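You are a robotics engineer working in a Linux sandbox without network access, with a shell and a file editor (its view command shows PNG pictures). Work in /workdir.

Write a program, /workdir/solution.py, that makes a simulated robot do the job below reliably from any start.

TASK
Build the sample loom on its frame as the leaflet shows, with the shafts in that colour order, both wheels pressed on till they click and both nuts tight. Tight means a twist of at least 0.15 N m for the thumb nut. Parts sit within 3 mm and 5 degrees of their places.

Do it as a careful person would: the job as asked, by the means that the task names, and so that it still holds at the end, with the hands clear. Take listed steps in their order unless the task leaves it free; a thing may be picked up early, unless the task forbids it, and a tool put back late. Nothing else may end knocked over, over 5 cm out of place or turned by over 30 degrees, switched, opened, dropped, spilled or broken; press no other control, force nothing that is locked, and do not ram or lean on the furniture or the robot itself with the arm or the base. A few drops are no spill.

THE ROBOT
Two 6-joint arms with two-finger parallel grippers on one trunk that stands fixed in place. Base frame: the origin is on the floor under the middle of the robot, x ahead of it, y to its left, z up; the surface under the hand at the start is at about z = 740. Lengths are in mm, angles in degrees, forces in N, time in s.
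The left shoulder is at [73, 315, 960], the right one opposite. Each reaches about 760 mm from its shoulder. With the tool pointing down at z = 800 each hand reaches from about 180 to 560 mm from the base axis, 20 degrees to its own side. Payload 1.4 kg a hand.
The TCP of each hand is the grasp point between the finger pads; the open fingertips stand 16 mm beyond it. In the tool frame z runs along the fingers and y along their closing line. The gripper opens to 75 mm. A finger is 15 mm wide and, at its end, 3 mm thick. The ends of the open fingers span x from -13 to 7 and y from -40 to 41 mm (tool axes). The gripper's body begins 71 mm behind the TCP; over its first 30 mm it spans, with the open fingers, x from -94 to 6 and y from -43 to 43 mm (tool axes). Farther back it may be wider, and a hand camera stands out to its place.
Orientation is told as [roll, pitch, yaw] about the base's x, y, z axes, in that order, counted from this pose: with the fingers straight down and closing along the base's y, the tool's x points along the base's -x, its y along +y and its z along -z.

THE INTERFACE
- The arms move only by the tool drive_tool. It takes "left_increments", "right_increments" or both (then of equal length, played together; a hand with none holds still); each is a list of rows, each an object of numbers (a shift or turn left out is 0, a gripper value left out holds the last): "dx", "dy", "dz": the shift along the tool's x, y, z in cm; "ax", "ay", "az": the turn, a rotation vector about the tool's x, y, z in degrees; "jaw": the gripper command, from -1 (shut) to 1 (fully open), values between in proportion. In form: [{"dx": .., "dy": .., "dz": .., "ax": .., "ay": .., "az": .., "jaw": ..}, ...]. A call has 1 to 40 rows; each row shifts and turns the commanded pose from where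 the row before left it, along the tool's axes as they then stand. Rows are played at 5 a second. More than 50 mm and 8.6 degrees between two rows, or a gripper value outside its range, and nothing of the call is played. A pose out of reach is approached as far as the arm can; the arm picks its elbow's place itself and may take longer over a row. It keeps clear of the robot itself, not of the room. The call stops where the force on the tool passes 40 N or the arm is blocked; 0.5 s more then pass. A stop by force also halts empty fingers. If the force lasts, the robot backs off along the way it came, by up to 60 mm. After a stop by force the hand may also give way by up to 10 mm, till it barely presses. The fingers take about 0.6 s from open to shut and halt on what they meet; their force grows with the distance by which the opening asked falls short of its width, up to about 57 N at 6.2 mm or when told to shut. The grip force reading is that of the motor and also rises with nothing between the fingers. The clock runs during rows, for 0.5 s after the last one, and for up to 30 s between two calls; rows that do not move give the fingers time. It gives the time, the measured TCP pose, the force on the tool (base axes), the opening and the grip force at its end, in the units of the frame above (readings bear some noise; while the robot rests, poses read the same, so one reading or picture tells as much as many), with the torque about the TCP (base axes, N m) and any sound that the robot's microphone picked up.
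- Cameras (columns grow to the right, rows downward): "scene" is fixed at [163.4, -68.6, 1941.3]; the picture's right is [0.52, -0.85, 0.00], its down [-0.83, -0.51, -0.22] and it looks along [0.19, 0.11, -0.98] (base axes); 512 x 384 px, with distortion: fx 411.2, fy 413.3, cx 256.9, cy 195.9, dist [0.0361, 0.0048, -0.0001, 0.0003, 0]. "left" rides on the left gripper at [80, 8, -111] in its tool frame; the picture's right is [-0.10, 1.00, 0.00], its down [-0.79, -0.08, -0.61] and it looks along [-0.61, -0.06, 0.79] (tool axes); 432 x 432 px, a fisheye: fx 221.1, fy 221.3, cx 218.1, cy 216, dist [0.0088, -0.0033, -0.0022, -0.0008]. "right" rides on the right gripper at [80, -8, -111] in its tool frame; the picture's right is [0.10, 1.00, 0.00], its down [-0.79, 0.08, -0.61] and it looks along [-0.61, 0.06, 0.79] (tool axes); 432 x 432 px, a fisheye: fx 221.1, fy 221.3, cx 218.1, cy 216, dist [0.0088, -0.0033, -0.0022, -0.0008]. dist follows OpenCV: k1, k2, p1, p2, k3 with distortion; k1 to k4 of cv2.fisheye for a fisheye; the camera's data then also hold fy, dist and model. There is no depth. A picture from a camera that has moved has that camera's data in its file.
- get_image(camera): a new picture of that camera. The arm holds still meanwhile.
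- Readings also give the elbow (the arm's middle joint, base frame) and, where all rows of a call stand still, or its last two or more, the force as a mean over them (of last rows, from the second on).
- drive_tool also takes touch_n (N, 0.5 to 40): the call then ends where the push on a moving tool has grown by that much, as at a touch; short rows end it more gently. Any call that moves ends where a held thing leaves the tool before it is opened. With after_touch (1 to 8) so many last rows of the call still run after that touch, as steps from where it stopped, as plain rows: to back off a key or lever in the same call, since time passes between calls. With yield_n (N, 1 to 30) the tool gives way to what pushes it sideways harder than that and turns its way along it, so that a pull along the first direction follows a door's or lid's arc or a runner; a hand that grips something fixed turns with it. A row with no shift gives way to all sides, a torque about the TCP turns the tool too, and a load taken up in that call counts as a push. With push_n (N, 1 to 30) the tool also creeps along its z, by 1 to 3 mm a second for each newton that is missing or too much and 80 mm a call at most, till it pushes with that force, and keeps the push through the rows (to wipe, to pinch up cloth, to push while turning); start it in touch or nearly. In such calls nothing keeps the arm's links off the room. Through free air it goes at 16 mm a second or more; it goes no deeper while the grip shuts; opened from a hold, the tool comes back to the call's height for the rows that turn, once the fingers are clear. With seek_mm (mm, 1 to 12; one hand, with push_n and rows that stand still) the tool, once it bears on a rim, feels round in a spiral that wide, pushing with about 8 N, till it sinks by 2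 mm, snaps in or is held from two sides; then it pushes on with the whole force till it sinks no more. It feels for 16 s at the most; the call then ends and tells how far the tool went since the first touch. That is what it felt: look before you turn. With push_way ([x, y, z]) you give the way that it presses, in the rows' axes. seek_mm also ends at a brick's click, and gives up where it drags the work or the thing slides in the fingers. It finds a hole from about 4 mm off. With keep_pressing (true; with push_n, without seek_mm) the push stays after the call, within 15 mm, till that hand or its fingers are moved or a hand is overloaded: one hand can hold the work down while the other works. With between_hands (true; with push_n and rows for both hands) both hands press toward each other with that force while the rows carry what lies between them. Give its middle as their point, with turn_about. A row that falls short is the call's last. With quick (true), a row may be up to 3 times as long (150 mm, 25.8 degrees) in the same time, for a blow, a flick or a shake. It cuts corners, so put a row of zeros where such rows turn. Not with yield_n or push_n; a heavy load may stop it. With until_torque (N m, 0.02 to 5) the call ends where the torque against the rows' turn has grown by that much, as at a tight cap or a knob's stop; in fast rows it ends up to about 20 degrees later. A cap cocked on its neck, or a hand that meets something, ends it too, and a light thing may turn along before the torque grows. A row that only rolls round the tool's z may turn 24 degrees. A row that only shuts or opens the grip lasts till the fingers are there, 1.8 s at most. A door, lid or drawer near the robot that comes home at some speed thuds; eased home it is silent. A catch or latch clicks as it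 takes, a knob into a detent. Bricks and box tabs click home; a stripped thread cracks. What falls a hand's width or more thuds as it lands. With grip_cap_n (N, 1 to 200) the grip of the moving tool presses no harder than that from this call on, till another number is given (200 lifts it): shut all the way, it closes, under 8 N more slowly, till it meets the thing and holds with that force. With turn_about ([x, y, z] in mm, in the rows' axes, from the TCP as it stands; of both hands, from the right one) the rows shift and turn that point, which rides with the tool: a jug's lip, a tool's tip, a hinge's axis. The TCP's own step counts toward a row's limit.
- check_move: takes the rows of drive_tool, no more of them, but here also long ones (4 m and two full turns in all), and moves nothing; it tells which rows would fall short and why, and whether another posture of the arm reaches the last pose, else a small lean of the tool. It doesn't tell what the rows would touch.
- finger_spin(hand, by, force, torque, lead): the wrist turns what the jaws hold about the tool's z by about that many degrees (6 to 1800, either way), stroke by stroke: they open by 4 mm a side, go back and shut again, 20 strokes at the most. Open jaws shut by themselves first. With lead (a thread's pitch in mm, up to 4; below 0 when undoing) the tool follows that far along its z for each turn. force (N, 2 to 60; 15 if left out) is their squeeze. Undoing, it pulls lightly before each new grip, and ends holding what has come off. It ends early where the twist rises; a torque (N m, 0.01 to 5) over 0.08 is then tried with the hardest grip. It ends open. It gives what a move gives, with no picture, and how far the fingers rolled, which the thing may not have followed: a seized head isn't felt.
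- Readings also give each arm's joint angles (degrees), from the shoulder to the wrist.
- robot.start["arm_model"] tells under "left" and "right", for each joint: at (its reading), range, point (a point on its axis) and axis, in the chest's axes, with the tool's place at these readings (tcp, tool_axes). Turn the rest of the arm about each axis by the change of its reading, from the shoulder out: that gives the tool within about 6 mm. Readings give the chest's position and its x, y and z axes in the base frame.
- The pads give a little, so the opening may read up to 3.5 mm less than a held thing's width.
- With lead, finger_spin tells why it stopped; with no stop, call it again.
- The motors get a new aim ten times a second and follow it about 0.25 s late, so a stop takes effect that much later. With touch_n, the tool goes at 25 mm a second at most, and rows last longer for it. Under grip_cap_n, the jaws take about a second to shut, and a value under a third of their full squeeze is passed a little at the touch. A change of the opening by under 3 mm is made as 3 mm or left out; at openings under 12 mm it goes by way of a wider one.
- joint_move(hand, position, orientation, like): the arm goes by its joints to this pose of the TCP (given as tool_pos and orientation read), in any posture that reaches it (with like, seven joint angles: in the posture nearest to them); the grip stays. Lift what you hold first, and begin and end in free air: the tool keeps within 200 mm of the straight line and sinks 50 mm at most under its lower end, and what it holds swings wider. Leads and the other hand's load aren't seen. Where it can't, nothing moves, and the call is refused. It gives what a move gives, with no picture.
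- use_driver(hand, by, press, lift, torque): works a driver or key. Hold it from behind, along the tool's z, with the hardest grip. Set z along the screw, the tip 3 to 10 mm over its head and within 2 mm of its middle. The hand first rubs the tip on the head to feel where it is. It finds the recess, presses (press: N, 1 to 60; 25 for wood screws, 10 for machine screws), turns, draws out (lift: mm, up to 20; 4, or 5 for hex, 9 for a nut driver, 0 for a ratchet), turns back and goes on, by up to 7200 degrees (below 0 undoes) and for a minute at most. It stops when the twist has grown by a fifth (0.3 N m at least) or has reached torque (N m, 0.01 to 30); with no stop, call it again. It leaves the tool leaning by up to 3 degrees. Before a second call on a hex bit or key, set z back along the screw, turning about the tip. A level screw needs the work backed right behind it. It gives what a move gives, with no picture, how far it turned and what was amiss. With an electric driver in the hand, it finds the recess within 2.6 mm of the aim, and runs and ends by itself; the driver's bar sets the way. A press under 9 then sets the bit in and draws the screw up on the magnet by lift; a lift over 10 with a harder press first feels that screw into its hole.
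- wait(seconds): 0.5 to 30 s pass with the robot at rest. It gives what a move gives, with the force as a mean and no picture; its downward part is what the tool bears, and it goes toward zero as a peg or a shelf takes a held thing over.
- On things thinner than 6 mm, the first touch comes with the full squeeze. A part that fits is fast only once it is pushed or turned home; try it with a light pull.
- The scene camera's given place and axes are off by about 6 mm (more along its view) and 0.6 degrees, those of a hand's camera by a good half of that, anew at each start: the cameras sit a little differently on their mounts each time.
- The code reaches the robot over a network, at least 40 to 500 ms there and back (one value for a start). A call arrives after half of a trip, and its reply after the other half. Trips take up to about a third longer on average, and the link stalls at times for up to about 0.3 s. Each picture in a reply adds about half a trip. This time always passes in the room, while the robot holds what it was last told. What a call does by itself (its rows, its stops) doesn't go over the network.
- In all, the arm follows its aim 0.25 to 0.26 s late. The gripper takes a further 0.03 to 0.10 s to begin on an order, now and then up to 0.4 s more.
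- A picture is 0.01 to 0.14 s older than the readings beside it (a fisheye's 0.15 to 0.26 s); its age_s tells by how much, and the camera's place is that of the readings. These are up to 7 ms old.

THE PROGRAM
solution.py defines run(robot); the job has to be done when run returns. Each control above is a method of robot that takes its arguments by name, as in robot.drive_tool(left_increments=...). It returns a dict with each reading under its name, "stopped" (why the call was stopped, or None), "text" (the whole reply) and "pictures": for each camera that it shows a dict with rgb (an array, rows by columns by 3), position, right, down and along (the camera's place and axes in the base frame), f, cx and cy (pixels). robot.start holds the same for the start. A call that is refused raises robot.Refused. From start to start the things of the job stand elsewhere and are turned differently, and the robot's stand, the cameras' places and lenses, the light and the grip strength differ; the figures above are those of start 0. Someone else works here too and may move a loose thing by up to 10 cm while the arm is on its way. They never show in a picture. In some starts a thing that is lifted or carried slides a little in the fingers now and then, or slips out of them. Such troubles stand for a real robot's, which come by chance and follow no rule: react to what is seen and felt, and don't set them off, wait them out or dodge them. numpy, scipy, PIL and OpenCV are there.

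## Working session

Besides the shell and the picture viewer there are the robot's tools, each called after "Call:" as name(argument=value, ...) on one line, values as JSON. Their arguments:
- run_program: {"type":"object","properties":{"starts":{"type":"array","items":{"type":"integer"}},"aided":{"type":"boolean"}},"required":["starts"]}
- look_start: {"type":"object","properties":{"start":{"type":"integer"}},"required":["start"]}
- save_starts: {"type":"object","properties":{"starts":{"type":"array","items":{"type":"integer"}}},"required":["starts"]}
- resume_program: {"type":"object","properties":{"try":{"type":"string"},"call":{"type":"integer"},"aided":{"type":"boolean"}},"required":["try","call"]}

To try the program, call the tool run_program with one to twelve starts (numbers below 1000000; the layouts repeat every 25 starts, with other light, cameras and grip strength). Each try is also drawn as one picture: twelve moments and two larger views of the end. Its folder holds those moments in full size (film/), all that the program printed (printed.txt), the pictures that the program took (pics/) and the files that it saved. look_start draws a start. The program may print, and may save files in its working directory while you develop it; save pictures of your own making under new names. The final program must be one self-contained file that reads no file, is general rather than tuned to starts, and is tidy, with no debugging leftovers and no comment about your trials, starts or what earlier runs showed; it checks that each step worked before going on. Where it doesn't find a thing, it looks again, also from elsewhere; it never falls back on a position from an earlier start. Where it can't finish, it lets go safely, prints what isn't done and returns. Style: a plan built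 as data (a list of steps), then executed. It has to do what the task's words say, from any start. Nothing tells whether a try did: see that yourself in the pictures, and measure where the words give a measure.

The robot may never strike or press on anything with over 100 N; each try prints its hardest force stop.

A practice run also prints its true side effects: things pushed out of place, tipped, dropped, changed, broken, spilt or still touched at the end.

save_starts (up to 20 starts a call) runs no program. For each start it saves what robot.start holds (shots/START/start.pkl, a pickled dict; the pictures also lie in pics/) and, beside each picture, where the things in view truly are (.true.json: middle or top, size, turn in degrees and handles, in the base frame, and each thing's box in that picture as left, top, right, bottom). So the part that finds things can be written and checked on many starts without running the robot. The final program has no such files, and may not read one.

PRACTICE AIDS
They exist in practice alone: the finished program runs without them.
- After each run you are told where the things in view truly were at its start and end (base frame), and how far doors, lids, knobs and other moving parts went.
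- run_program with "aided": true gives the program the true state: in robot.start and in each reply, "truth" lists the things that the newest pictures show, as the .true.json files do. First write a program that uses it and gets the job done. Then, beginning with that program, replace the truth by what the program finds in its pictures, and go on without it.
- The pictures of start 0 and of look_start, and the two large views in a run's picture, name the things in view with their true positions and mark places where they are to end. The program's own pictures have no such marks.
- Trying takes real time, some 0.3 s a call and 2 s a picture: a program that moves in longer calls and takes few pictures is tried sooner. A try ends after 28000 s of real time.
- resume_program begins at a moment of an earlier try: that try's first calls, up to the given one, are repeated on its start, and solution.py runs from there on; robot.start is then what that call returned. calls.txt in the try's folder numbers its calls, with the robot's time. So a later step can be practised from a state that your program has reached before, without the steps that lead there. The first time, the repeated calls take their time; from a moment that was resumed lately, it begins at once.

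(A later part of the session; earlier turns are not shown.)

```bash
cd /workdir; cat src/build.py
```

```text
from steps import *

# ---------------------------------------------------------------- taking parts and fitting them
IN_JAWS, SLID, SLID_FAR = spread((1.2, 0.7, 1.2), (0.8, 2.0, 0.8)), spread((0.5, 0.1, 0.5), (0.15, 0.5, 0.15)), spread((6, 0.5, 6), (1, 9, 1))
SEATED = spread((0.5, 0.7, 0.3), (0.3, 0.3, 0.4))
# For fits unlike the rest: how near (mm) the aim has to be, how far past the way in the stroke aims, and how far down counts as in.
FITS = {"roller": (1.8, 18, 6), "wheel": (1.1, 9, 4), "nut": (0.9, 8, 3)}
RANGE_GUESSES = 0, -2.2, 2.2, -4.4, 4.4
THREAD, SWEEP_STEP, NUT_ROOM, TIGHT = 5.0, 8, 42, 0.2
ATTEMPTS, REPEATS = 9, 4
RACK_PULLS, OUT_OF_PLACE = (0, 32, 50, 70, 95, 115), 30
WORK_AREA = np.array([(-165, -620), (180, 640)])


class Builder(Bench):
    def __init__(self, robot):
        super().__init__(robot)
        self.placed, self.vouched, self.scatter, self.rack_stood = set(), set(), 0.0, None

    def varied(self, grasps):
        """The grasps with their costs shaken up, the more so the more attempts at a step have failed."""
        extra = {grasp.family: self.scatter * self.rng.uniform() for grasp in grasps}
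        return [grasp._replace(cost=grasp.cost + extra[grasp.family]) for grasp in grasps]

    def way_home(self, step):
        return self.frame.place[:3, :3] @ step.way

    def hover(self, step):
        """From the seat back to where the part is lined up (room axes)."""
        return -self.way_home(step) * (62 if step.part == "castle top" else step.depth + 16)

    def seat(self, step, height=0.0):
        """The part's pose at a height short of its seat, led by where its mates truly are."""
        seat = self.frame.place @ shifted(step.seat, -step.way * height)
        points = apply(seat, [point for point, _ in step.mates])
        led = np.array([point if mate == "frame" else self.lead(mate, point) for point, (_, mate) in zip(points, step.mates)])
        way = self.way_home(step)
        led -= np.outer((led - points) @ way, way)
        turn = rot(np.cross(unit(points[-1] - points[0]), unit(led[-1] - led[0])))
        return pose(led.mean(0) + turn @ (seat[:3, 3] - points.mean(0)), turn @ seat[:3, :3])

    def lead(self, name, point):
        """Where a point goes that belongs to a fitted part, given how that part truly sits."""
        nominal = self.frame.place @ SEATS[name]
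        return apply(self.parts[name].place @ self.nearest_turn(self.parts[name], nominal) @ inv(nominal), point)

    @staticmethod
    def nearest_turn(part, place):
        """The symmetry of a part that brings it nearest to a pose."""
        turn = part.place[:3, :3].T @ place[:3, :3]
        if part.kind in ROUND_ABOUT:
            axis = ROUND_ABOUT[part.kind]
            *vector, scalar = Rotation.from_matrix(turn).as_quat()
            return pose(turn=rot(axis * 2 * np.arctan2(axis @ vector, scalar)))
        return max((s for s, _ in symmetries(part.kind)), key=lambda s: np.trace(s[:3, :3].T @ turn))

    def access(self, arm, step, grasps=None):
        """How well an arm can fit a part by these grasps, or by the one it has."""
        part, screwed = self.parts[step.part], step.finish == "screw"
        seat = self.seat(step, THREAD * screwed)
        turns = np.array([seat @ yawed(0, 0, 0, -a) @ inv(seat) for a in range(10, 150, 10)])

        def short_sweep(q):
            return (1 - np.cumprod(arm.solve(turns @ forward(arm.hand, q))[1] > 4)).sum() / 5

        return Access(arm, part.kind, seat, grasps or [arm.grasp._replace(tool=inv(part.value))],
                      functools.partial(placing_stops, self.hover(step) - Z * THREAD * screwed, turns[1:2] if screwed else []),
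                      self.bodies(part), short_sweep if screwed else None, spare=1.0 if grasps else 0.3)

    def picking(self, part, place, grasps, snug=False):
        """How well each arm can take a part from a place; snug, with less room all round."""
        room, run, spare = (9.0, 36.0, 0.6) if snug else (JAW_ROOM, BACK_OFF, 1.0)
        grasps, stops = [g._replace(room=room, run=run) for g in grasps], functools.partial(picking_stops, room=room, run=run)
        return [Access(arm, part.kind, place, grasps, stops, self.bodies(part), spare=spare) for arm in self.arms.values()]

    def chain(self, step):
        """The holds, in order, that take a part from where it is to its seat; none if it has to be laid down first."""
        part = self.parts[step.part]
        grasps, bodies = self.varied(grasps_on(part.kind, part.shape)), self.bodies(part)
        placing = [self.access(arm, step, grasps) for arm in self.arms.values()]

        def passed_on(firsts):
            return [] if part.kind == "nut" else relay(part, firsts, [hold for access in placing for hold in access.holds(2)], bodies)

        if isinstance(part.parent, Arm):
            meant = Hold(0.0, part.parent, part.parent.grasp)
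            held = [meant._replace(grasp=meant.grasp._replace(tool=inv(part.value)))]
            usable = held if self.access(part.parent, step).holds(0) else []
            chain = (meant.grasp.cost < INSECURE and usable) or passed_on(held)
            if len(chain) not in (1, 2) and np.abs(offset(meant.grasp.tool, inv(part.value)) / spread(4, 4)).max() < 1:
                chain = min(chain, passed_on([meant]), key=lambda holds: len(holds) or np.inf)
            return chain or usable
        firsts = []
        for snug in (False, True):
            picking = self.picking(part, part.place, grasps, snug)
            direct = direct_holds(picking, placing)
            if direct and direct[0].cost < PASS_COST + 4:
                return direct
            firsts += [hold for access in picking for hold in access.holds(1)]
            chains = [chain for chain in (direct, passed_on(firsts)) if chain]
            if chains:
                return min(chains, key=lambda chain: sum(hold.cost + PASS_COST for hold in chain))
        if not firsts and part.kind in ("reed", *KNOBS):
            firsts = [hold for access in self.picking(part, part.place, face_grasps(part.shape), True) for hold in access.holds(1)]
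        if not firsts:
            raise Trouble("found no way to take hold of it")
        return [min(firsts, key=lambda hold: hold.cost)]

    def lose(self, part):
        """Give up the belief that a part is held, or lies where it lay."""
        for arm in self.arms.values():
            arm.load = None if arm.load is part else arm.load
        part.put(self.table, inv(self.table.place) @ part.place, ON_SOMETHING)
        self.scene = [thing for thing in self.scene if thing is not part]
        self.placed.discard(part)
        self.vouched.discard(part)

    @staticmethod
    def grips(arm, grasp):
        return -5 < arm.opening - grasp.width < 3.5

    def check_grip(self, arm, grasp):
        if not self.grips(arm, grasp):
            raise Trouble(f"the {arm.hand} hand does not hold it")

    @staticmethod
    def downward(arm):
        """The way (tool axes) in which its weight would slide a part along the pads."""
        return unit(-arm.place[2, :3] * (1, 0, 1))

    def look_held(self, arm, *helpers, doubt=SLID):
        """Look at what a hand holds; if it is not seen as expected, search for it between the pads."""
        self.check_grip(arm, arm.grasp)
        slides = [self.downward(arm) * slide for slide in (11, 22)] * (arm.load.kind not in ("nut", "wheel"))
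        fit = self.look([arm, *helpers], arm.load, [doubt, SLID_FAR], inv(arm.load.value), slides)
        if fit.seen > 25 and fit.share < ABSENT + 0.05:
            self.find_in_hand(arm, max(fit.share + 0.2, PRESENT))

    def find_in_hand(self, arm, need):
        """Search for a part that has slid down or swung round between the pads; tells whether it was found."""
        part, (picture,) = arm.load, self.snap(arm)
        held, before, about, down = part.value, self.belief.save(), pose((-2, 0, 6)), self.downward(arm)
        best, fingers = (need, before), [hand_balls(max(round(arm.opening) + extra, 0), 4) for extra in (8, -3)]
        for slide, angle in itertools.product(range(0, 71, 10), range(-90, 91, 12)):
            place = about @ pose(turn=rot(Y * angle * DEG)) @ inv(about) @ shifted(held, down * slide)
            wide, narrow = (clearance(balls, [(part.shape, place)], 5) for balls in fingers)
            if wide > -1 and narrow < 2:
                part.put(arm, place, np.zeros(6))
                part.loosen(SLID_FAR, inv(place))
                fit = track(self.belief, picture, arm.camera, self.scene, [part])
                best = max(best, (fit.share * fit.seen / (fit.seen + 5), self.belief.save()), key=lambda option: option[0])
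                self.belief.restore(before)
        self.belief.restore(best[1])
        self.note("in hand?", best[0], offset(held, part.value) / spread(1, 1))
        return best[0] > need

    def close_on(self, part, hold, **options):
        """From in front of a part: look, go in and shut the jaws on it. Gives the tool's pose on the part."""
        arm, grasp, viewers = hold.arm, hold.grasp, [hold.arm]

        def tool_at(distance):
            return backed(part.place @ grasp.tool, distance, grasp.back)

        def check(first):
            doubts, axes = resting_doubts(part, 4, 3)
            fit = self.look(viewers, part, [doubts[0] if first else STEADY, doubts[1]], axes)
            if fit.seen > 12 and fit.share < ABSENT + 0.05 and part not in self.vouched and not isinstance(part.parent, Arm):
                raise Trouble("it is not where it was")
            return fit.seen

        if check(True) < 15 and arm.other.load is None:
            self.watch(arm.other, part, [part.shape.bounds.mean(0)], [tool_at(0), shifted(tool_at(0), Z * 2 * LIFT)])
            viewers.append(arm.other)
            check(False)
        if min(clearance(balls_of(arm, q), self.bodies(part)) for q in arm.reach([tool_at(24), tool_at(0)])) < 0.3:
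            raise Trouble("there is too little room round it")
        arm.stroke(tool_at(grasp.run), tool_at(24), 0.7)
        check(False)
        if arm.miss(tool_at(24)) > 4:
            arm.stroke(tool_at(grasp.run), tool_at(24), 0.7)
        for allowed in (2.6, 3.5, 4.5) if part.kind == "nut" else (3.5, 3.5, 4.5):
            arm.stroke(tool_at(min(grasp.run, 38)), tool_at(0))
            miss = offset(tool_at(0), arm.place)
            self.note("closing", miss / spread(1, 1), arm.trim / DEG)
            if np.linalg.norm(miss[:3] * (1, 1, 0.7)) < allowed:
                arm.set_jaws(0, **options)
                return nudged(grasp.tool, miss * (1, 0, 1, 0, 1, 0))
            arm.glide(backed(arm.place, 30, grasp.back))
            arm.stroke(tool_at(grasp.run), tool_at(24), 0.7)
        raise Trouble("the jaws did not get round it")

    def come_to(self, part, hold):
        self.move(hold.arm, backed(part.place @ hold.grasp.tool, hold.grasp.run, hold.grasp.back), min(hold.grasp.width + hold.grasp.room, 75))

    @staticmethod
    def attach(part, hold, tool):
        part.put(hold.arm, inv(tool), IN_JAWS, tool)
        hold.arm.load, hold.arm.grasp = part, hold.grasp

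    def pick(self, part, hold, up):
        """Take a part and draw it clear, along a direction."""
        arm, self.lay[part] = hold.arm, inv(self.table.place) @ part.place
        self.park(arm.other)
        self.come_to(part, hold)
        tool = self.close_on(part, hold)
        self.check_grip(arm, hold.grasp)
        self.attach(part, hold, tool)
        skin = apply(part.place, part.shape.skin)
        rise = next((h for h in np.arange(LIFT, 180, 10) if clearance(as_balls(skin + up * h), self.bodies(), 7) > 6), LIFT)
        arm.glide(shifted(arm.place, up * rise))
        self.look_held(arm)

    def pass_over(self, part, giver, taker):
        place = meeting_place(giver, taker, part.shape, self.bodies())
        if place is None:
            raise Trouble("found no place to pass it from hand to hand")
        self.park(taker.arm)
        self.move(giver.arm, place @ giver.grasp.tool)
        self.look_held(giver.arm)
        self.come_to(part, taker)
        self.look_held(giver.arm, taker.arm)
        tool = self.close_on(part, taker)
        self.check_grip(taker.arm, taker.grasp)
        try:
            self.open_jaws(giver.arm)
        finally:
            self.attach(part, taker, tool)
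        giver.arm.glide(backed(giver.arm.place, max(BACK_OFF, giver.grasp.depth + 20)))
        self.look_held(taker.arm, giver.arm)

    def make_way(self, part):
        """Draw the rack toward the robot as far as it takes to get at a part that lies behind it."""
        rack, grasps, costs = self.fixtures["rack"], grasps_on(part.kind, part.shape), []
        stands = rack.value
        for pull in RACK_PULLS:
            rack.value = shifted(stands, -X * pull)
            free = clearance(as_balls(apply(rack.place, rack.shape.skin)), [(STAND, np.eye(4)), (self.frame.shape, self.frame.place)]) > 6
            holds = [hold for access in self.picking(part, part.place, grasps) for hold in access.holds(1)] if free or not pull else []
            costs.append(min([hold.cost for hold in holds], default=np.inf) + (2.5 + pull / 40) * (pull > 0))
        rack.value = stands
        if np.argmin(costs):
            self.rack_stood = stands if self.rack_stood is None else self.rack_stood
            self.slide_rack(-X * (RACK_PULLS[np.argmin(costs)] + 3))

    def slide_rack(self, shift):
        rack = self.fixtures["rack"]
        others = self.bodies(rack, *(thing for thing in self.scene if thing.parent is rack))

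        def hindrance(arm, q):
            tool = shifted(forward(arm.hand, q), shift)
            ends, margins = arm.solve(np.array([tool, backed(tool)]))
            return 12 / margins.min() if margins.min() > 4 and min(clearance(balls_of(arm, end), others) for end in ends) > 8 else np.inf

        holds = [hold for arm in self.arms.values() for hold in Access(
            arm, "rack", rack.place, self.varied(grasps_on("rack", rack.shape)), lambda *way: picking_stops(*way)[:3], self.bodies(),
            functools.partial(hindrance, arm)).holds(2)]
        if not holds:
            raise Trouble("found no way to slide the rack")
        _, arm, _ = hold = min(holds, key=lambda hold: hold.cost)
        self.vouched.add(rack)
        self.park(arm.other)
        self.come_to(rack, hold)
        self.close_on(rack, hold)
        self.check_grip(arm, hold.grasp)
        start, goal = arm.place, shifted(arm.place, shift)
        try:
            for lead in (0, 0.7, 1.0):
                short = (goal - arm.place)[:3, 3] * (1, 1, 0)
                if np.linalg.norm(short) > 7:
                    arm.glide(shifted(goal, lead * short.clip(-20, 20)), 3.0)
            arm.relax()
        finally:
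            rack.value = shifted(rack.value, (arm.place - start)[:3, 3] * (1, 1, 0))
        self.open_jaws(arm, rack)
        self.look([arm], rack, [PUSHED, ON_TABLE])
        self.withdraw(arm)
        self.note("slid", shift, offset(self.rack_stood, rack.value) / spread(1, 1))
< truncated lines 278-452 >
...q, point, -Z * push) for q, h in zip(joints, heading)]

    def sweep(self, arm, step, tools):
        """The leading part of these tool poses round a stud that an arm can reach with room to spare."""
        (joints, margin), bodies = arm.solve(tools), self.bodies(self.parts[step.part])
        return tools[:next((k for k, q in enumerate(joints) if margin[k] < 5 or clearance(arm_balls(arm.hand, q, NUT_ROOM), bodies, 4) < 3), None)]

    def press_down(self, step, arm, tool_at):
        """Press a nut down its stud as far as the thread; tells whether it is on the stud, not beside it, and far enough to stay."""
        self.work_in(step, arm, tool_at, 3.0, 0.5)
        aside, heights = self.gauge(step, arm)
        return aside < 5.0 and heights.max() < step.depth - 3

    def start_thread(self, step, arm, tool_at):
        self.park(arm.other)
        seat, tool = self.seat(step), tool_at(self.height(step))
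        tools = self.sweep(arm, step, np.array([seat @ yawed(0, 0, 0, -a) @ inv(seat) @ tool for a in range(0, 100, 5)]))
        if len(tools) > 2:
            arm.follow(self.turning(arm, step, tools, 3.0))

    def longest_sweep(self, step):
        """The arm that can turn a nut farthest in one stroke, and the tool poses of that stroke."""
        rings = self.seat(step, 1.0) @ np.array([yawed(0, 0, 0, -a) for a in range(0, 540, SWEEP_STEP)])
        options = []
        for arm, grasp in itertools.product(self.arms.values(), map(nut_grasp, range(-56, 57, 4))):
            tools = rings @ grasp.tool
            reached, above = (arm.solve(shifted(tools, Z * height))[1] > 6 for height in (0, 35))
            options += [(np.cumprod(reached[k:k + 22]).sum() - 4 * grasp.cost, 4 * grasp.cost, arm, tools[k:k + 22])
                        for k in range(360 // SWEEP_STEP) if above[k]]
        best = 0, None, None
        for bound, cost, arm, tools in sorted(options, key=lambda option: -option[0]):
            if bound > best[0]:
                tools = self.sweep(arm, step, tools)
                best = max(best, (len(tools) - cost, arm, tools), key=lambda option: option[0])
        if best[1] is None:
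            raise Trouble("found no way to turn it")
        return best[1:]

    def screw_down(self, step):
        """Turn a nut stroke by stroke with a light grip till it resists, then tighten it with a firm one; both slip before harm is done."""
        nut, (arm, tools) = self.parts[step.part], self.longest_sweep(step)
        tools, whole = inv(self.seat(step)) @ tools, np.arange(len(tools))
        short = whole[max(len(tools) // 2 - 3, 0):][:4]
        self.note("sweep", arm.hand, len(tools) * SWEEP_STEP, tools[0, :3, 2])

        def stroke(way, grip):
            """Swing back with open jaws, shut them and turn along a way; gives the twist (N m) at its end."""
            at = np.argmin([arm.miss(self.seat(step) @ tool) for tool in tools])
            back = np.linspace(at, way[0], abs(at - way[0]) + 2).round().astype(int)
            arm.follow(self.turning(arm, step, self.seat(step) @ tools[back], 0))
            if grip:
                arm.set_jaws(0, grip_cap_n=grip)
            try:
                if grip and abs(arm.opening - 27) > 3.5:
                    raise Trouble("the jaws missed it")
                path = self.turning(arm, step, self.seat(step) @ tools[way], 1.5)
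                arm.follow(path + path[-1:] * 4 * (way is short))
                lever = (arm.place[:3, 3] - nut.place[:3, 3]) / 1000
                twist = arm.reply[arm.hand + "_torque"][2] + np.cross(lever, arm.reply[arm.hand + "_wrist_force"])[2]
                self.note("   stroke", len(way), grip, twist, arm.opening, arm.reply[arm.hand + "_gripper_force"], (arm.command - arm.q) / DEG * 10)
                return twist
            except Slip:
                return np.nan
            finally:
                arm.play([arm.q, arm.q], NUT_ROOM, grip_cap_n=200)

        def in_sight():
            fit = self.look([arm], nut, [spread((0.2, 0.2, 1.5), 0.1), spread((2, 2, 3), 1)])
            self.note("nut at", *self.misses(step))
            return fit.seen < 12 or fit.share > ABSENT

        self.park(arm.other)
        self.move(arm, self.seat(step, 35) @ tools[0], NUT_ROOM)
        if not in_sight() and nut not in self.vouched:
            raise Trouble("it is not on its stud")
        arm.glide(self.seat(step) @ tools[0])
        idle, firm, resisted = stroke(short, 0), 46, 0
        for count in range(int(12 * 360 / SWEEP_STEP / len(whole))):
            resisted = resisted + 1 if stroke(whole, 20) > idle + 0.1 else 0
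            if resisted or count % 4 == 3:
                arm.refresh()
                in_sight()
            if resisted > 5:
                break
            if self.height(step) < (2.4 + 0.4 * resisted if resisted else 1.3):
                twist = stroke(short, firm) - idle
                if twist > TIGHT:
                    nut.put(self.frame, step.seat, SEATED)
                    return self.withdraw(arm)
                firm = 200 if twist > TIGHT / 2 else firm
        raise Trouble("it did not get tight")

    def insert(self, step, arm):
        """Bring the held part into its seat, or a nut onto its thread."""
        tool_at = self.line_up(step, arm)
        for _ in range(2):
            if self.enter(step, arm, tool_at):
                if step.finish != "screw" and self.send_home(step, arm, tool_at):
                    return
                if step.finish == "screw" and self.press_down(step, arm, tool_at):
                    with contextlib.suppress(Trouble):
                        self.start_thread(step, arm, tool_at)
                    return
                arm.relax()
                arm.glide(tool_at(step.depth + 12), 4.0)
        raise Trouble("it would not go in")

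    def press_on(self, step):
        """Squeeze a wheel and the rail behind it between the jaws till it clicks."""
        wheel = self.parts[step.part]

        def clicked():
            return "snap" in self.sounds or "click" in self.sounds

        def off_rail(arm, q):
            x, _, z = apply(inv(self.frame.place) @ forward(arm.hand, q), (-1, 0, 11))
            return 0.0 if z < RAIL_TOP - 4 and abs(x - step.seat[0, 3]) > 10 else 2.5 if z < RAIL_TOP + 2 else np.inf

        if not clicked():
            holds = [hold for arm in self.arms.values() for hold in Access(
                arm, "wheel", wheel.place, self.varied(pinches()), lambda *way: picking_stops(*way)[:3], self.bodies(),
                functools.partial(off_rail, arm), 0.8).holds(1)]
            if not holds:
                raise Trouble("found no way to press it on")
            _, arm, grasp = hold = min(holds, key=lambda hold: hold.cost)
            self.note("chain", [hold])
            self.park(arm.other)
            self.come_to(wheel, hold)
            self.close_on(wheel, hold, grip_cap_n=20)
            for force in (30, 40, 200):
                self.note("pinch", arm.opening, arm.reply[arm.hand + "_gripper_force"])
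                if not clicked():
                    arm.set_jaws(0, grip_cap_n=force)
            arm.play([arm.command, arm.q, arm.q], grasp.width + JAW_ROOM, grip_cap_n=200)
            self.withdraw(arm)
        if not clicked():
            raise Trouble("it did not click")

    def check_seat(self, step, viewers, slack):
        """Look whether a part sits no more than slack short of its seat; a doubtful view is followed by others."""
        part, sightings, avoid = self.parts[step.part], [], None
        for _ in range(3):
            viewers = viewers or [self.see(part, avoid)]
            fit = self.look(viewers, part, [spread(0.5, 0.3), spread(3, 2)])
            aside, heights = self.misses(step)
            self.note("seated?", aside, heights, fit.seen, fit.share)
            if fit.seen > 12 and fit.share > 0.45 and heights.max() < slack and np.abs(aside).max() < 5:
                return self.vouched.add(part)
            sightings += [fit.share > 0.45] * int(fit.seen > 12)
            avoid, viewers = viewers[0].camera.place[:3, 3], None
        if len(sightings) > 1:
            self.placed.discard(part)
            if not any(sightings):
                self.lose(part)
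            raise Trouble("it does not sit in its place")

    def leave(self, step, arm, place=None):
        """Let go of a part that is in its seat."""
        part = arm.load
        with contextlib.suppress(Trouble):
            arm.relax()
        part.put(self.frame, inv(self.frame.place) @ (part.place if place is None else place), LYING_STILL)
        self.placed.add(part)
        self.vouched.discard(part)
        self.open_jaws(arm, part)
        self.withdraw(arm)

    def look_in_seat(self, step):
        """See whether a part that was lost near its seat has dropped into it."""
        part = self.parts[step.part]
        last = part.value
        part.put(self.frame, step.seat @ inv(self.nearest_turn(part, self.seat(step))), LYING_STILL)
        self.scene.append(part)
        try:
            if self.confirm(part, shift=4) and self.within(step, 4, step.depth - 1):
                self.placed.add(part)
        finally:
            if part not in self.placed:
                self.lose(part)
                part.value = last

    def attempt(self, step, again):
        """One try at a step, from whatever state its part is in."""
        part, viewers = self.parts[step.part], None
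        if again and part not in self.scene and not step.finish and self.within(step, 120, step.depth + 120):
            self.look_in_seat(step)
        if part not in self.placed:
            if again and part in self.scene and not isinstance(part.parent, Arm):
                self.vouched.add(part)
                if not self.confirm(part):
                    self.lose(part)
            arm = self.fetch(step)
            self.insert(step, arm)
            self.leave(step, arm)
            viewers = [arm, arm.other]
        if step.finish != "screw" or not viewers:
            self.check_seat(step, viewers, {"press": 9, "screw": step.depth - 1}.get(step.finish, 2.6))
        if step.finish == "screw":
            return self.screw_down(step)
        part.put(self.frame, step.seat @ inv(self.nearest_turn(part, self.frame.place @ step.seat)), SEATED)
        if step.finish == "press":
            self.press_on(step)

    def within(self, step, aside, height):
        """Whether a part is no farther than this beside its way in and short of its seat."""
        return np.abs(self.misses(step)[0]).max() < aside and -9 < self.height(step) < height

    def check_load(self, step, arm):
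        """Shut the jaws again and find out what has become of the part that they held."""
        part = arm.load
        with contextlib.suppress(Trouble):
            arm.set_jaws(0, grip_cap_n=200)
        if self.grips(arm, arm.grasp):
            self.look_held(arm)
        elif self.within(step, 5, step.depth - 2):
            seat = self.seat(step, self.height(step) if step.finish else 0)
            self.leave(step, arm, seat @ inv(self.nearest_turn(part, seat)))
        elif arm.opening > 2.5 and self.find_in_hand(arm, PRESENT):
            arm.grasp = arm.grasp._replace(width=arm.opening + 1, cost=INSECURE)
        else:
            self.lose(part)
            self.open_jaws(arm)

    def recover(self, step, regrasp):
        """After trouble: see what the hands still hold, draw empty hands back, and draw a held part back from its seat."""
        for arm in sorted(self.arms.values(), key=lambda arm: arm.load is not None):
            with contextlib.suppress(Trouble):
                if arm.load is not None:
                    self.check_load(step, arm)
                elif clearance(balls_of(arm, None, 0), self.bodies() + self.loads()) < 14:
                    self.open_jaws(arm)
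            with contextlib.suppress(Trouble):
                if arm.load is None:
                    self.withdraw(arm)
                    continue
                arm.grasp = arm.grasp._replace(cost=INSECURE) if regrasp else arm.grasp
                if self.within(step, 25, step.depth + 8):
                    arm.relax()
                    arm.glide(shifted(arm.place, -self.way_home(step) * (step.depth + 12 - self.height(step))), 4.0)

    def persist(self, step, action):
        """Try an action till it comes off or seems hopeless; gives what went wrong in the end, or None."""
        reasons = []
        while len(reasons) < ATTEMPTS and all(reasons.count(reason) < REPEATS for reason in reasons):
            self.scatter = min(0.7 * len(reasons), 2.0)
            try:
                return action(bool(reasons))
            except (Trouble, np.linalg.LinAlgError) as trouble:
                self.note("TROUBLE", str(trouble))
                print(f"Trouble with the {step.part}: {trouble}.")
                reasons.append(str(trouble))
                self.recover(step, regrasp=reasons.count(reasons[-1]) > 1 and not isinstance(trouble, Slip))
        return reasons[-1]

    def carry_out(self, step):
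        """Do a step of the plan; gives what went wrong, or None."""
        self.sounds.clear()
        reason = self.persist(step, functools.partial(self.attempt, step))
        for arm in self.arms.values():
            if arm.load is not None:
                self.persist(step, lambda again: arm.load and self.set_down(arm))
        if self.persist(step, lambda again: self.put_rack_back()):
            print("The rack is not back where it stood.")
            self.rack_stood = None
        return reason

    def review(self):
        """Look over the loom from several sides; gives the steps whose parts no longer sit in their places."""
        steps, doubtful, amiss = [step for step in PLAN if self.parts[step.part] in self.placed], {}, []
        points = np.array([apply(self.parts[step.part].place, self.parts[step.part].shape.bounds.mean(0)) for step in steps])
        weights = np.ones(len(steps))
        for _ in range(3):
            with contextlib.suppress(Trouble):
                arm, shown = self.go_and_see(points, weights)
                weights *= 1 - 0.9 * shown
                picture, = self.snap(arm)
                for thing, fit in self.orient(arm, picture).each.items():
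                    if fit.seen > 12:
                        doubtful[thing] = doubtful.get(thing, True) and fit.share < 0.45
        for step in steps:
            if doubtful.get(self.parts[step.part], False):
                with contextlib.suppress(Trouble):
                    self.check_seat(step, None, 3.5)
                amiss += [step] * (self.parts[step.part] not in self.placed)
        return amiss

    def stand_clear(self):
        for arm in [*self.arms.values()] * 2:
            with contextlib.suppress(Trouble):
                if arm.load is None:
                    self.park(arm)
```

```bash
cd /workdir; sed -n 276,455p src/build.py; cat src/hand.py src/arm.py
```

```text
        self.withdraw(arm)
        self.note("slid", shift, offset(self.rack_stood, rack.value) / spread(1, 1))

    def put_rack_back(self):
        """Return the rack to where it stood if it was drawn far from there."""
        for _ in range(3 * (self.rack_stood is not None)):
            shift = (self.rack_stood - self.fixtures["rack"].value)[:3, 3] * (1, 1, 0)
            if np.linalg.norm(shift) > OUT_OF_PLACE:
                self.slide_rack(shift)

    def free_places(self, arm):
        """Places on the table or in the tray, beside the loom, where an arm can lay down what it holds; each with its tool pose."""
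        part, bodies, grasp = arm.load, self.bodies(), arm.grasp._replace(tool=inv(arm.load.value))
        stances, area = stances_of(part, [Z] if part.kind == "nut" else resting_ups(part)), self.frame.value[:2, 3] + WORK_AREA
        for height, _ in itertools.product((-4.5, 8, 30), range(1500)):
            spot = self.rng.uniform(*area)
            floor = 300 - cast(bodies, self.table.place @ pose((*spot, TABLE_Z + 300)), -Z[None])[0][0]
            place = self.table.place @ shifted(stances[self.rng.integers(len(stances))], (*spot, floor + height))
            skin = apply(place, part.shape.skin)
            if floor < 10 and ((skin[:, :2] > area[0]) & (skin[:, :2] < area[1])).all() and all(
                    clearance(as_balls(skin + shift), bodies, 1) > 0.3 for shift in (15 * X, -15 * X, 15 * Y, -15 * Y)):
                cost, turn = Access(arm, part.kind, place, [grasp], picking_stops, bodies).best(0)
                if np.isfinite(cost):
                    yield shifted(place @ turn, -Z * (height + 6)), place @ turn @ grasp.tool

    def set_down(self, arm, step=None):
        """Lay down what a hand holds; with a step, where it can best be taken from again for that."""
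        part, places = arm.load, list(itertools.islice(self.free_places(arm), 25 if step else 1))
        if not places:
            raise Trouble("found no place to lay it down")
        if step:
            grasps = grasps_on(part.kind, part.shape)
            placing = [self.access(other, step, grasps) for other in self.arms.values()]
            places.sort(key=lambda option: sum(hold.cost - 1000 for hold in direct_holds(self.picking(part, option[0], grasps), placing)))
        place, tool = places[0]
        self.park(arm.other)
        self.move(arm, shifted(tool, Z * LIFT))
        arm.stroke(shifted(tool, Z * LIFT), shifted(tool, Z * 20), 0.7)
        arm.stroke(shifted(tool, Z * 35), tool)
        self.lay[part] = inv(self.table.place) @ shifted(place, (arm.place - tool)[:3, 3] * (1, 1, 0))
        self.lose(part)
        self.open_jaws(arm)
        arm.glide(backed(arm.place, BACK_OFF, arm.grasp.back))

    def fetch(self, step):
        """Get the part into the hand that will fit it."""
        part = self.parts[step.part]
        for _ in range(7):
            if part not in self.scene:
                self.find_again(part)
            if part.kind == "nut" and part.parent is self.table and part.value[2, 3] < TABLE_Z + 4:
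                self.make_way(part)
            chain = self.chain(step)
            self.note("chain", chain)
            if not isinstance(part.parent, Arm):
                self.pick(part, chain[0], -self.way_home(step) if part.parent is self.frame else self.table.place[:3, 2])
            elif not chain:
                self.set_down(part.parent, step)
            elif len(chain) == 1:
                return chain[0].arm
            else:
                self.pass_over(part, *chain[:2])
        raise Trouble("could not get a hold on it that suits its place")

    def line_up(self, step, arm):
        """Bring the held part in front of its seat, with the other hand's camera on it; gives its tool pose by height."""
        part, helper = arm.load, arm.other
        turn = self.access(arm, step).best(0)[1]

        def tool_at(height):
            """For that height, or for the nearest lower one if that is beyond the arm."""
            tools = np.array([self.seat(step, h) @ turn @ inv(part.value) for h in (height, *np.arange(height - 3, step.depth + 6, -3))])
            return tools[np.argmax(arm.solve(tools)[1] > 1.5)]

        self.park(helper)
        self.move(arm, tool_at(np.linalg.norm(self.hover(step)) + 10))
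        self.look_held(arm)
        arm.glide(tool_at(step.depth + 8))
        way = [tool_at(step.depth + 29), tool_at(step.depth / 2), tool_at(0), backed(tool_at(0), 40, arm.grasp.back)]
        self.watch(helper, part, [point for point, _ in step.mates], way)
        return tool_at

    def misses(self, step):
        """For each mating point: how far it is beside its way in, and how far short of its seat (frame axes)."""
        part = self.parts[step.part]
        points, seat = [point for point, _ in step.mates], self.seat(step)
        now = apply(part.place @ self.nearest_turn(part, seat), points)
        heights = (apply(seat, points) - now) @ self.frame.place[:3, :3] @ step.way
        wanted = apply(self.seat(step, np.clip(heights.mean(), 0, step.depth)), points)
        aside = (now - wanted) @ self.frame.place[:3, :3]
        return aside - np.outer(aside @ step.way, step.way), heights

    def height(self, step):
        return self.misses(step)[1].max()

    def gauge(self, step, arm, doubt=SLID):
        self.look_held(arm, arm.other, doubt=doubt)
        aside, heights = self.misses(step)
        self.note("   at", aside[:, :2] if step.way[2] else aside, heights, arm.trim / DEG)
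        return np.linalg.norm(aside, axis=1).max(), heights

    def enter(self, step, arm, tool_at):
        """Rehearse the stroke just short of the way in, then carry it through; where it lands on the rim, aim anew.

        A stroke that lands as aimed and still fails is tried nearer or farther, since that is what the hand's camera tells least well."""
        mouth, arm.trim, aim_off = step.depth, np.zeros(6), np.zeros(3)
        near, through, inside = FITS.get(arm.load.kind, (1.8, 9, 6))
        for learn in (0.7, 0.5, 0.4):
            arm.stroke(tool_at(mouth + 29), tool_at(mouth + 7), learn)
            aside, heights = self.gauge(step, arm, STEADY)
            if aside < near and np.ptp(heights) < 3:
                break
        way = self.way_home(step)
        sight = unit(np.cross(way, np.cross(arm.load.place[:3, 3] - arm.camera.place[:3, 3], way)))
        guesses = [sight * mm for mm in RANGE_GUESSES]

        def guessed(height):
            return shifted(tool_at(height), guesses[0])

        for hop in range(len(guesses)):
            arm.stroke(*(shifted(guessed(height), aim_off) for height in (mouth + 25, mouth - through)))
            self.note("entered", *self.misses(step), len(guesses))
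            landed = self.frame.place[:3, :3] @ self.misses(step)[0].mean(0) - guesses[0]
            if self.height(step) > mouth - inside:
                self.work_in(step, arm, guessed, min(2.0 + 0.5 * hop, 3.5), 0.8 + 0.08 * hop)
            if self.height(step) < mouth - inside:
                return True
            arm.relax()
            arm.glide(tool_at(mouth + 10), 4.0)
            aim_off -= 0.7 * landed
            if np.linalg.norm(landed) < near + 0.7:
                guesses.pop(0)
        return False

    def contact(self, step, arm):
        """Where the held part meets its mates (tool axes), how far apart they are from there, and its way home (room axes)."""
        points = apply(arm.load.value @ self.nearest_turn(arm.load, self.seat(step)), [point for point, _ in step.mates])
        return points.mean(0), np.linalg.norm(points[0] - points.mean(0)), self.way_home(step)

    def work_in(self, step, arm, tool_at, force, size):
        """Press the part along its way with a force while rocking it about, so that it finds its way in."""
        point, span, way = self.contact(step, arm)
        tool, ahead = tool_at(self.misses(step)[1].mean()), self.frame.place[:3, 0]
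        sizes = size * np.r_[0, np.linspace(0.3, 1, 20), 0.5, 0, 0]
        sides = [r * rot(way * 0.8 * k) @ ahead for k, r in enumerate(sizes)]
        spins = [r * np.sin(0.5 * k) * way * (span > 20) for k, r in enumerate(sizes)]
        about = pose(apply(tool, point))
        joints = arm.reach([about @ pose(2 * side, rot(1.5 * spin / max(span, 60))) @ inv(about) @ tool for side, spin in zip(sides, spins)])
        arm.follow([arm.aim(q) + arm.strain(q, point, force * (way + 0.5 * side), 0.4 * force * span * spin)
                    for q, side, spin in zip(joints, sides, spins)])
        self.frame.loosen(PUSHED / 12)
        self.note("worked", force, *self.misses(step))

    def send_home(self, step, arm, tool_at):
        """Lower a part that is at its way in, working it on where it sticks; tells whether it got to its seat."""
        point, _, way = self.contact(step, arm)
        stride, stalls = np.clip(7 * arm.softness(point, way), 14, 50), 0
        for _ in range(24):
            before = self.height(step)
            entered = before < step.depth - 7
            if entered and not stalls:
                arm.glide(tool_at(before - stride if before > stride + 8 else -3 if before < stride else 8), 3.0)
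                self.note("glided", *self.misses(step))
            else:
                self.work_in(step, arm, tool_at, 2.0 + stalls, 0.4 if entered else 0.8 + 0.2 * stalls)
            stalls = 0 if self.height(step) < before - 2.5 else stalls + 1
            if self.height(step) < 2.0 or stalls == 3:
                self.gauge(step, arm)
                if self.height(step) < 2.0 or stalls == 3:
                    break
        return self.height(step) < 4.0

    def turning(self, arm, step, tools, push):
        """Commands that take an arm through tool poses round a stud while it bears down on the nut."""
        joints = arm.reach(tools)
        heading, point = np.tanh(np.gradient(joints, axis=0) / (0.1 * DEG)), apply(inv(tools[0]), self.seat(step)[:3, 3])
        return [arm.aim(q) + arm.lag() * h + arm.strain(q, point, -Z * push) for q, h in zip(joints, heading)]

    def sweep(self, arm, step, tools):
        """The leading part of these tool poses round a stud that an arm can reach with room to spare."""
from track import *

# ---------------------------------------------------------------- the shape of the hand (tool axes)
FINGER_SECTIONS = np.array([(16, -9, 5.5, 3), (-12, -33, 5.5, 7.5), (-30, -50, 6.5, 14), (-46, -69, 7.5, 23), (-55, -92, 9, 27), (-72, -92, 9, 27)])


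def finger_points(opening, step):
    """Points all over both fingers, from their sections (z, lowest x, highest x, thickness)."""
    points = []
    for z in np.union1d(np.linspace(16, -72, int(88 / step) + 1), [-55]):
        low, high, thick = (np.interp(-z, -FINGER_SECTIONS[:, 0], FINGER_SECTIONS[:, i]) for i in (1, 2, 3))
        points += [(x, y, z) for x in np.linspace(low, high, int((high - low) / step) + 2) for y in (0, thick)]
    one = np.array(points) + Y * opening / 2
    return one, one * (1, -1, 1)


HAND_BALLS = np.array([(x, y, -84, 15) for x in np.linspace(-82, -3, 5) for y in np.linspace(-29, 29, 4)]
                      + [(-44, 0, z, 31) for z in (-112, -132, -152, -175)] + [(x, 0, -126, 11) for x in (-5, 12, 29, 46, 63)]
                      + [(88, y, -121, 19) for y in both(8)], float)
TABLE = Shape([box("table", (150, 1500), both(1500), (0, TABLE_Z))], 500)
STAND = Shape([box("black", (-200, 161), both(485), (0, 878)), box("black", (-200, 133), both(375), (878, 908)),
               box("black", (-100, 0), both(45), (895, 2000))] + [box("black", (0, 137), (s * 240, s * 360), (895, 1017)) for s in both(1)], 500)


def as_balls(points, radius=0.0):
    return np.c_[points, np.full(len(points), radius)]


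def moved_balls(t, balls):
    return np.c_[apply(t, balls[:, :3]), balls[:, 3]]


@functools.lru_cache(maxsize=None)
def hand_balls(opening, step=8):
    return np.vstack([as_balls(np.vstack(finger_points(opening, step))), HAND_BALLS])


LINK_BALLS = {1: as_balls(np.linspace((0, 0, 140), (0, 0, UPPER_ARM), 4), 42), 2: as_balls(np.linspace((30, 0, 50), (215, 0, 60), 6), 38),
              3: np.array([(0, -14, 0, 32), (0, 14, 0, 32), (30, 0, 20, 35), (WRIST, 0, 45, 37), (WRIST, 0, 72, 37)], float)}


def arm_balls(hand, q, opening):
    """Balls (x, y, z, radius) that cover the hand and the links."""
    links = link_poses(hand, q)
    return np.vstack([moved_balls(links[-1], hand_balls(round(opening)))] + [moved_balls(links[k], b) for k, b in LINK_BALLS.items()])


def clearance(balls, bodies, enough=30.0):
    """The least gap between the balls and the bodies (shape, pose); no more than enough."""
    least = enough
    for shape, place in bodies:
        local = apply(inv(place), balls[:, :3])
        near = np.maximum(shape.bounds[0] - local, local - shape.bounds[1]).max(1) - balls[:, 3] < least
        if near.any():
            least = min(least, (shape.distance(local[near]) - balls[near, 3]).min())
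    return least


def gap_between(a, b, enough=30.0):
    """The least gap between two sets of balls; no more than enough."""
    for _ in range(2):
        low, high = (b[:, :3] - b[:, 3:]).min(0) - enough, (b[:, :3] + b[:, 3:]).max(0) + enough
        a, b = b, a[((a[:, :3] + a[:, 3:] > low) & (a[:, :3] - a[:, 3:] < high)).all(1)]
        if not len(b):
            return enough
    return min(enough, (cdist(a[:, :3], b[:, :3]) - a[:, 3:] - b[:, 3]).min())


def outline_mask(picture, outlines, margin=3):
    mask = np.zeros(picture.rgb.shape[:2], np.uint8)
    for points in outlines:
        if (points[:, 2] > 0).any():
            cv2.fillConvexPoly(mask, cv2.convexHull(np.round(picture.project(points[points[:, 2] > 0])).astype(np.int32)), 1)
    return cv2.dilate(mask, np.ones((2 * margin + 1,) * 2)) > 0


def own_hand_mask(picture, arm):
    palm = np.array([(x, y, z) for x in (-92, 7) for y in np.linspace(-48, 48, 9) for z in (-68, -110)])
    return outline_mask(picture, [apply(inv(arm.camera.value), points) for points in (*finger_points(arm.opening, 15), palm)])


def hands_mask(picture, arm):
    """The pixels in an arm's camera that its own hand and the other arm take up."""
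    other, to_camera = arm.other, inv(arm.camera.place)
    fingers = [apply(to_camera @ other.place, points[part]) for points in finger_points(other.opening, 8)
               for part in (points[:, 2] > -17, points[:, 2] < -7)]
    balls = moved_balls(to_camera, arm_balls(other.hand, other.joints, 0))
    outlines = [ball[:3] + ball[3] * unit(np.mgrid[-1:2, -1:2, -1:2].reshape(3, -1).T) for ball in balls[balls[:, 3] > 0]]
    return own_hand_mask(picture, arm) | outline_mask(picture, fingers, 0) | outline_mask(picture, outlines)
from search import *

# ---------------------------------------------------------------- moving an arm
STIFFNESS = np.array([80, 80, 80, 10, 10, 10]) * 1000.0
FRICTION_LAG, LAG_PER_NM = np.array([[0.2, 0.1, 0.6, 0.5, 0.3, 0.3], [0, 0.06, 0, 0.28, 0.3, 0]]) * DEG
EXACT_ROWS = 100
WEIGHTS = {"roller": 1.3, "wheel": 0.35, "beam": 0.6, "post": 1.5, "top": 0.9, "nut": 0.4, "arm": 0.35, "reed": 0.5, "cap": 0.8,
           **dict.fromkeys(KNOBS, 0.5)}


class Trouble(Exception):
    """A move or a check did not come off; the step is to be tried again."""


class Slip(Trouble):
    """What a hand held has left its jaws."""


def steps_between(hand, a, b, mm, degrees):
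    """Joint angles from a to b, so spaced that the tool goes at most that far from one to the next."""
    tools = [forward(hand, q) for q in np.linspace(a, b, 5)]
    twists = np.array([offset(s, t) for s, t in zip(tools, tools[1:])])
    count = 4 * max(np.linalg.norm(twists[:, :3], axis=1).max() / mm, np.linalg.norm(twists[:, 3:], axis=1).max() / DEG / degrees)
    return list(np.linspace(a, b, int(count) + 2)[1:])


class Arm(ArmModel):
    """Commands are kept as joint angles, since that is where friction and sag act."""

    def __init__(self, belief, robot, hand, sounds):
        super().__init__(belief, hand)
        self.robot, self.other, self.load, self.grasp, self.lens = robot, None, None, None, None
        self.known_command, self.rows, self.trim, self.reply, self.sounds = None, 0, np.zeros(6), robot.start, sounds
        self.take_reading(robot.start)

    def call(self, control, **arguments):
        try:
            reply = getattr(self.robot, control)(**arguments)
        except self.robot.Refused as refusal:
            raise Trouble(f"the robot refused: {refusal}") from refusal
        self.sounds += re.findall(r"\w+", " ".join(re.findall("heard:(.*)", reply["text"])))
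        for arm in (self, self.other) if control != "get_image" else ():
            arm.reply = reply
            arm.take_reading(reply)
        return reply

    def jump(self, q):
        """Go to joint angles by the robot's own joint move, which also makes the command known."""
        tool = forward(self.hand, q)
        turn = Rotation.from_matrix(tool[:3, :3] @ POINTING_DOWN).as_euler("xyz", degrees=True)
        self.call("joint_move", hand=self.hand, position=tool[:3, 3].tolist(), orientation=turn.tolist(),
                  like=np.insert(q / DEG, 2, 0).tolist())
        self.known_command, self.rows = q, 0

    def refresh(self):
        """Small errors add up over many rows; a joint move on the spot clears them."""
        if self.rows > EXACT_ROWS:
            with contextlib.suppress(Trouble):
                self.jump(self.command)

    @property
    def command(self):
        """The joint angles last commanded; after a stop they are made known again by a joint move on the spot."""
        if self.known_command is None:
            self.jump(np.clip(self.q + self.sag(self.joints), JOINT_MIN + 0.3 * DEG, JOINT_MAX - 0.3 * DEG))
        return self.known_command

    def play(self, path, opening=None, **options):
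        """Command these joint angles, one to a row."""
        for start in range(0, len(path), 40):
            tools = [forward(self.hand, q) for q in [self.command, *path[start:start + 40]]]
            jaw = {} if opening is None else {"jaw": min(opening / 37.5 - 1, 1.0)}
            rows = [dict(zip(("dx", "dy", "dz", "ax", "ay", "az"), (offset(a, b) / spread(10, 1)).tolist()), **jaw)
                    for a, b in zip(tools, tools[1:])]
            reply = self.call("drive_tool", **{self.hand + "_increments": rows}, **options)
            self.known_command, self.rows = path[start:start + 40][-1], self.rows + len(rows)
            if reply["stopped"] or "out of reach" in reply["text"]:
                self.known_command = None
                if "left the tool" in (reply["stopped"] or ""):
                    raise Slip(f"it slipped out of the {self.hand} hand")
                raise Trouble(f"the {self.hand} arm was stopped: {reply['stopped'] or 'out of reach'}")

    def set_jaws(self, opening, **options):
        self.play([self.command] * 2, opening, **options)

    def strain(self, joints, point, force, torque=0.0):
        """How far the joints are to be commanded beyond where they stand to put a force and a torque (N mm) on a point (tool axes)."""
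        turn = forward(self.hand, joints)[:3, :3]
        return jacobian(self.hand, joints).T @ np.r_[force, np.cross(turn @ point, force) + torque] / STIFFNESS

    def softness(self, point, way):
        """How far (mm) a point (tool axes) gives way to each newton along a direction."""
        return self.strain(self.joints, point, way) ** 2 @ STIFFNESS

    def sag(self, joints):
        if self.load is None:
            return np.zeros(6)
        return self.strain(joints, apply(self.load.value, self.load.shape.skin.mean(0)), Z * WEIGHTS[self.load.kind])

    def aim(self, joints):
        """The command that would hold these true joint angles if there were no friction."""
        return self.reading_at(joints) + self.sag(joints)

    def lag(self):
        return FRICTION_LAG + LAG_PER_NM * np.abs(self.burden(self.q))

    def relax(self):
        self.follow([self.q + self.sag(self.joints)])

    def travel(self, legs, opening=None):
        """Pass along legs of joint angles, the faster the more room there is; go back from what holds the arm up."""
        self.trim = np.zeros(6)
        for corners, room in legs:
            corners = [self.joints, *corners]
            lead = self.lag() * np.tanh((corners[-1] - corners[0]) / DEG)
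            aims = [self.aim(q) for q in corners]
            path = [q for a, b in zip(aims, aims[1:]) for q in steps_between(self.hand, a, b, 1.4 * room, room / 3.6)]
            self.follow([q + lead for q in aims[:1] + path], opening=opening)
            if (np.abs(self.joints - corners[-1]) > 5 * DEG).any():
                self.held_up = (self.joints - corners[-1]) / DEG, self.q / DEG, self.place[:3, 3]  #dev
                self.call("wait", seconds=1.0)
            if (np.abs(self.joints - corners[-1]) > 5 * DEG).any():
                self.follow(path[::-1] + aims[:1])
                raise Trouble(f"something held up the {self.hand} arm")
        self.refresh()

    def line(self, start, end, mm):
        """Commands along the straight line from one tool pose to another."""
        twist = offset(start, end)
        count = int(max(np.linalg.norm(twist[:3]) / mm, np.linalg.norm(twist[3:]) / DEG / (mm / 2.5))) + 1
        return np.array([self.aim(q) for q in self.reach([nudged(start, twist * part) for part in np.linspace(0, 1, count + 1)])])

    def reach(self, tools):
        joints, margin = self.solve(np.array(tools))
        if margin[-1] < 0.3 or margin.min() < -1.5:
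            raise Trouble(f"a move is out of the {self.hand} arm's reach")
        return joints

    def follow(self, path, **options):
        self.play(steps_between(self.hand, self.command, path[0], 10, 4)[:-1] + list(path), **options)

    def glide(self, tool, mm=6.0, sink=0.0):
        """Go straight to a tool pose, or that much below the line to it, leading each joint by its friction."""
        path = self.line(shifted(self.place, -Z * sink), shifted(tool, -Z * sink), mm)
        heading = np.tanh(np.diff(path, axis=0) * len(path) / (0.3 * DEG))
        self.follow(path[1:] + self.lag() * heading)

    def stroke(self, start, end, learn=0.0):
        """Run from one tool pose to another with every joint sliding, which lands far more exactly than creeping does.

        In free air, a share (learn) of the miss is kept to trim the next stroke."""
        path, lag = self.line(start, end, 2.5), self.lag()
        heading = np.where(path[-1] > path[0], 1, -1)
        run_up = heading * np.maximum(2 * lag + 0.4 * DEG - np.abs(path[min(6, len(path) - 1)] - path[0]), 0)
        ramp = np.clip(1 - np.arange(-1, len(path)) / 6, 0, 1)[:, None]
        self.follow(np.vstack([path[:1], path]) + lag * heading + self.trim - run_up * ramp)
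        self.trim = self.trim + learn * (path[-1] - self.aim(self.joints))

    def miss(self, tool):
        twist = offset(self.place, tool)
        return np.linalg.norm(twist[:3]) + 60 * np.linalg.norm(twist[3:])
```

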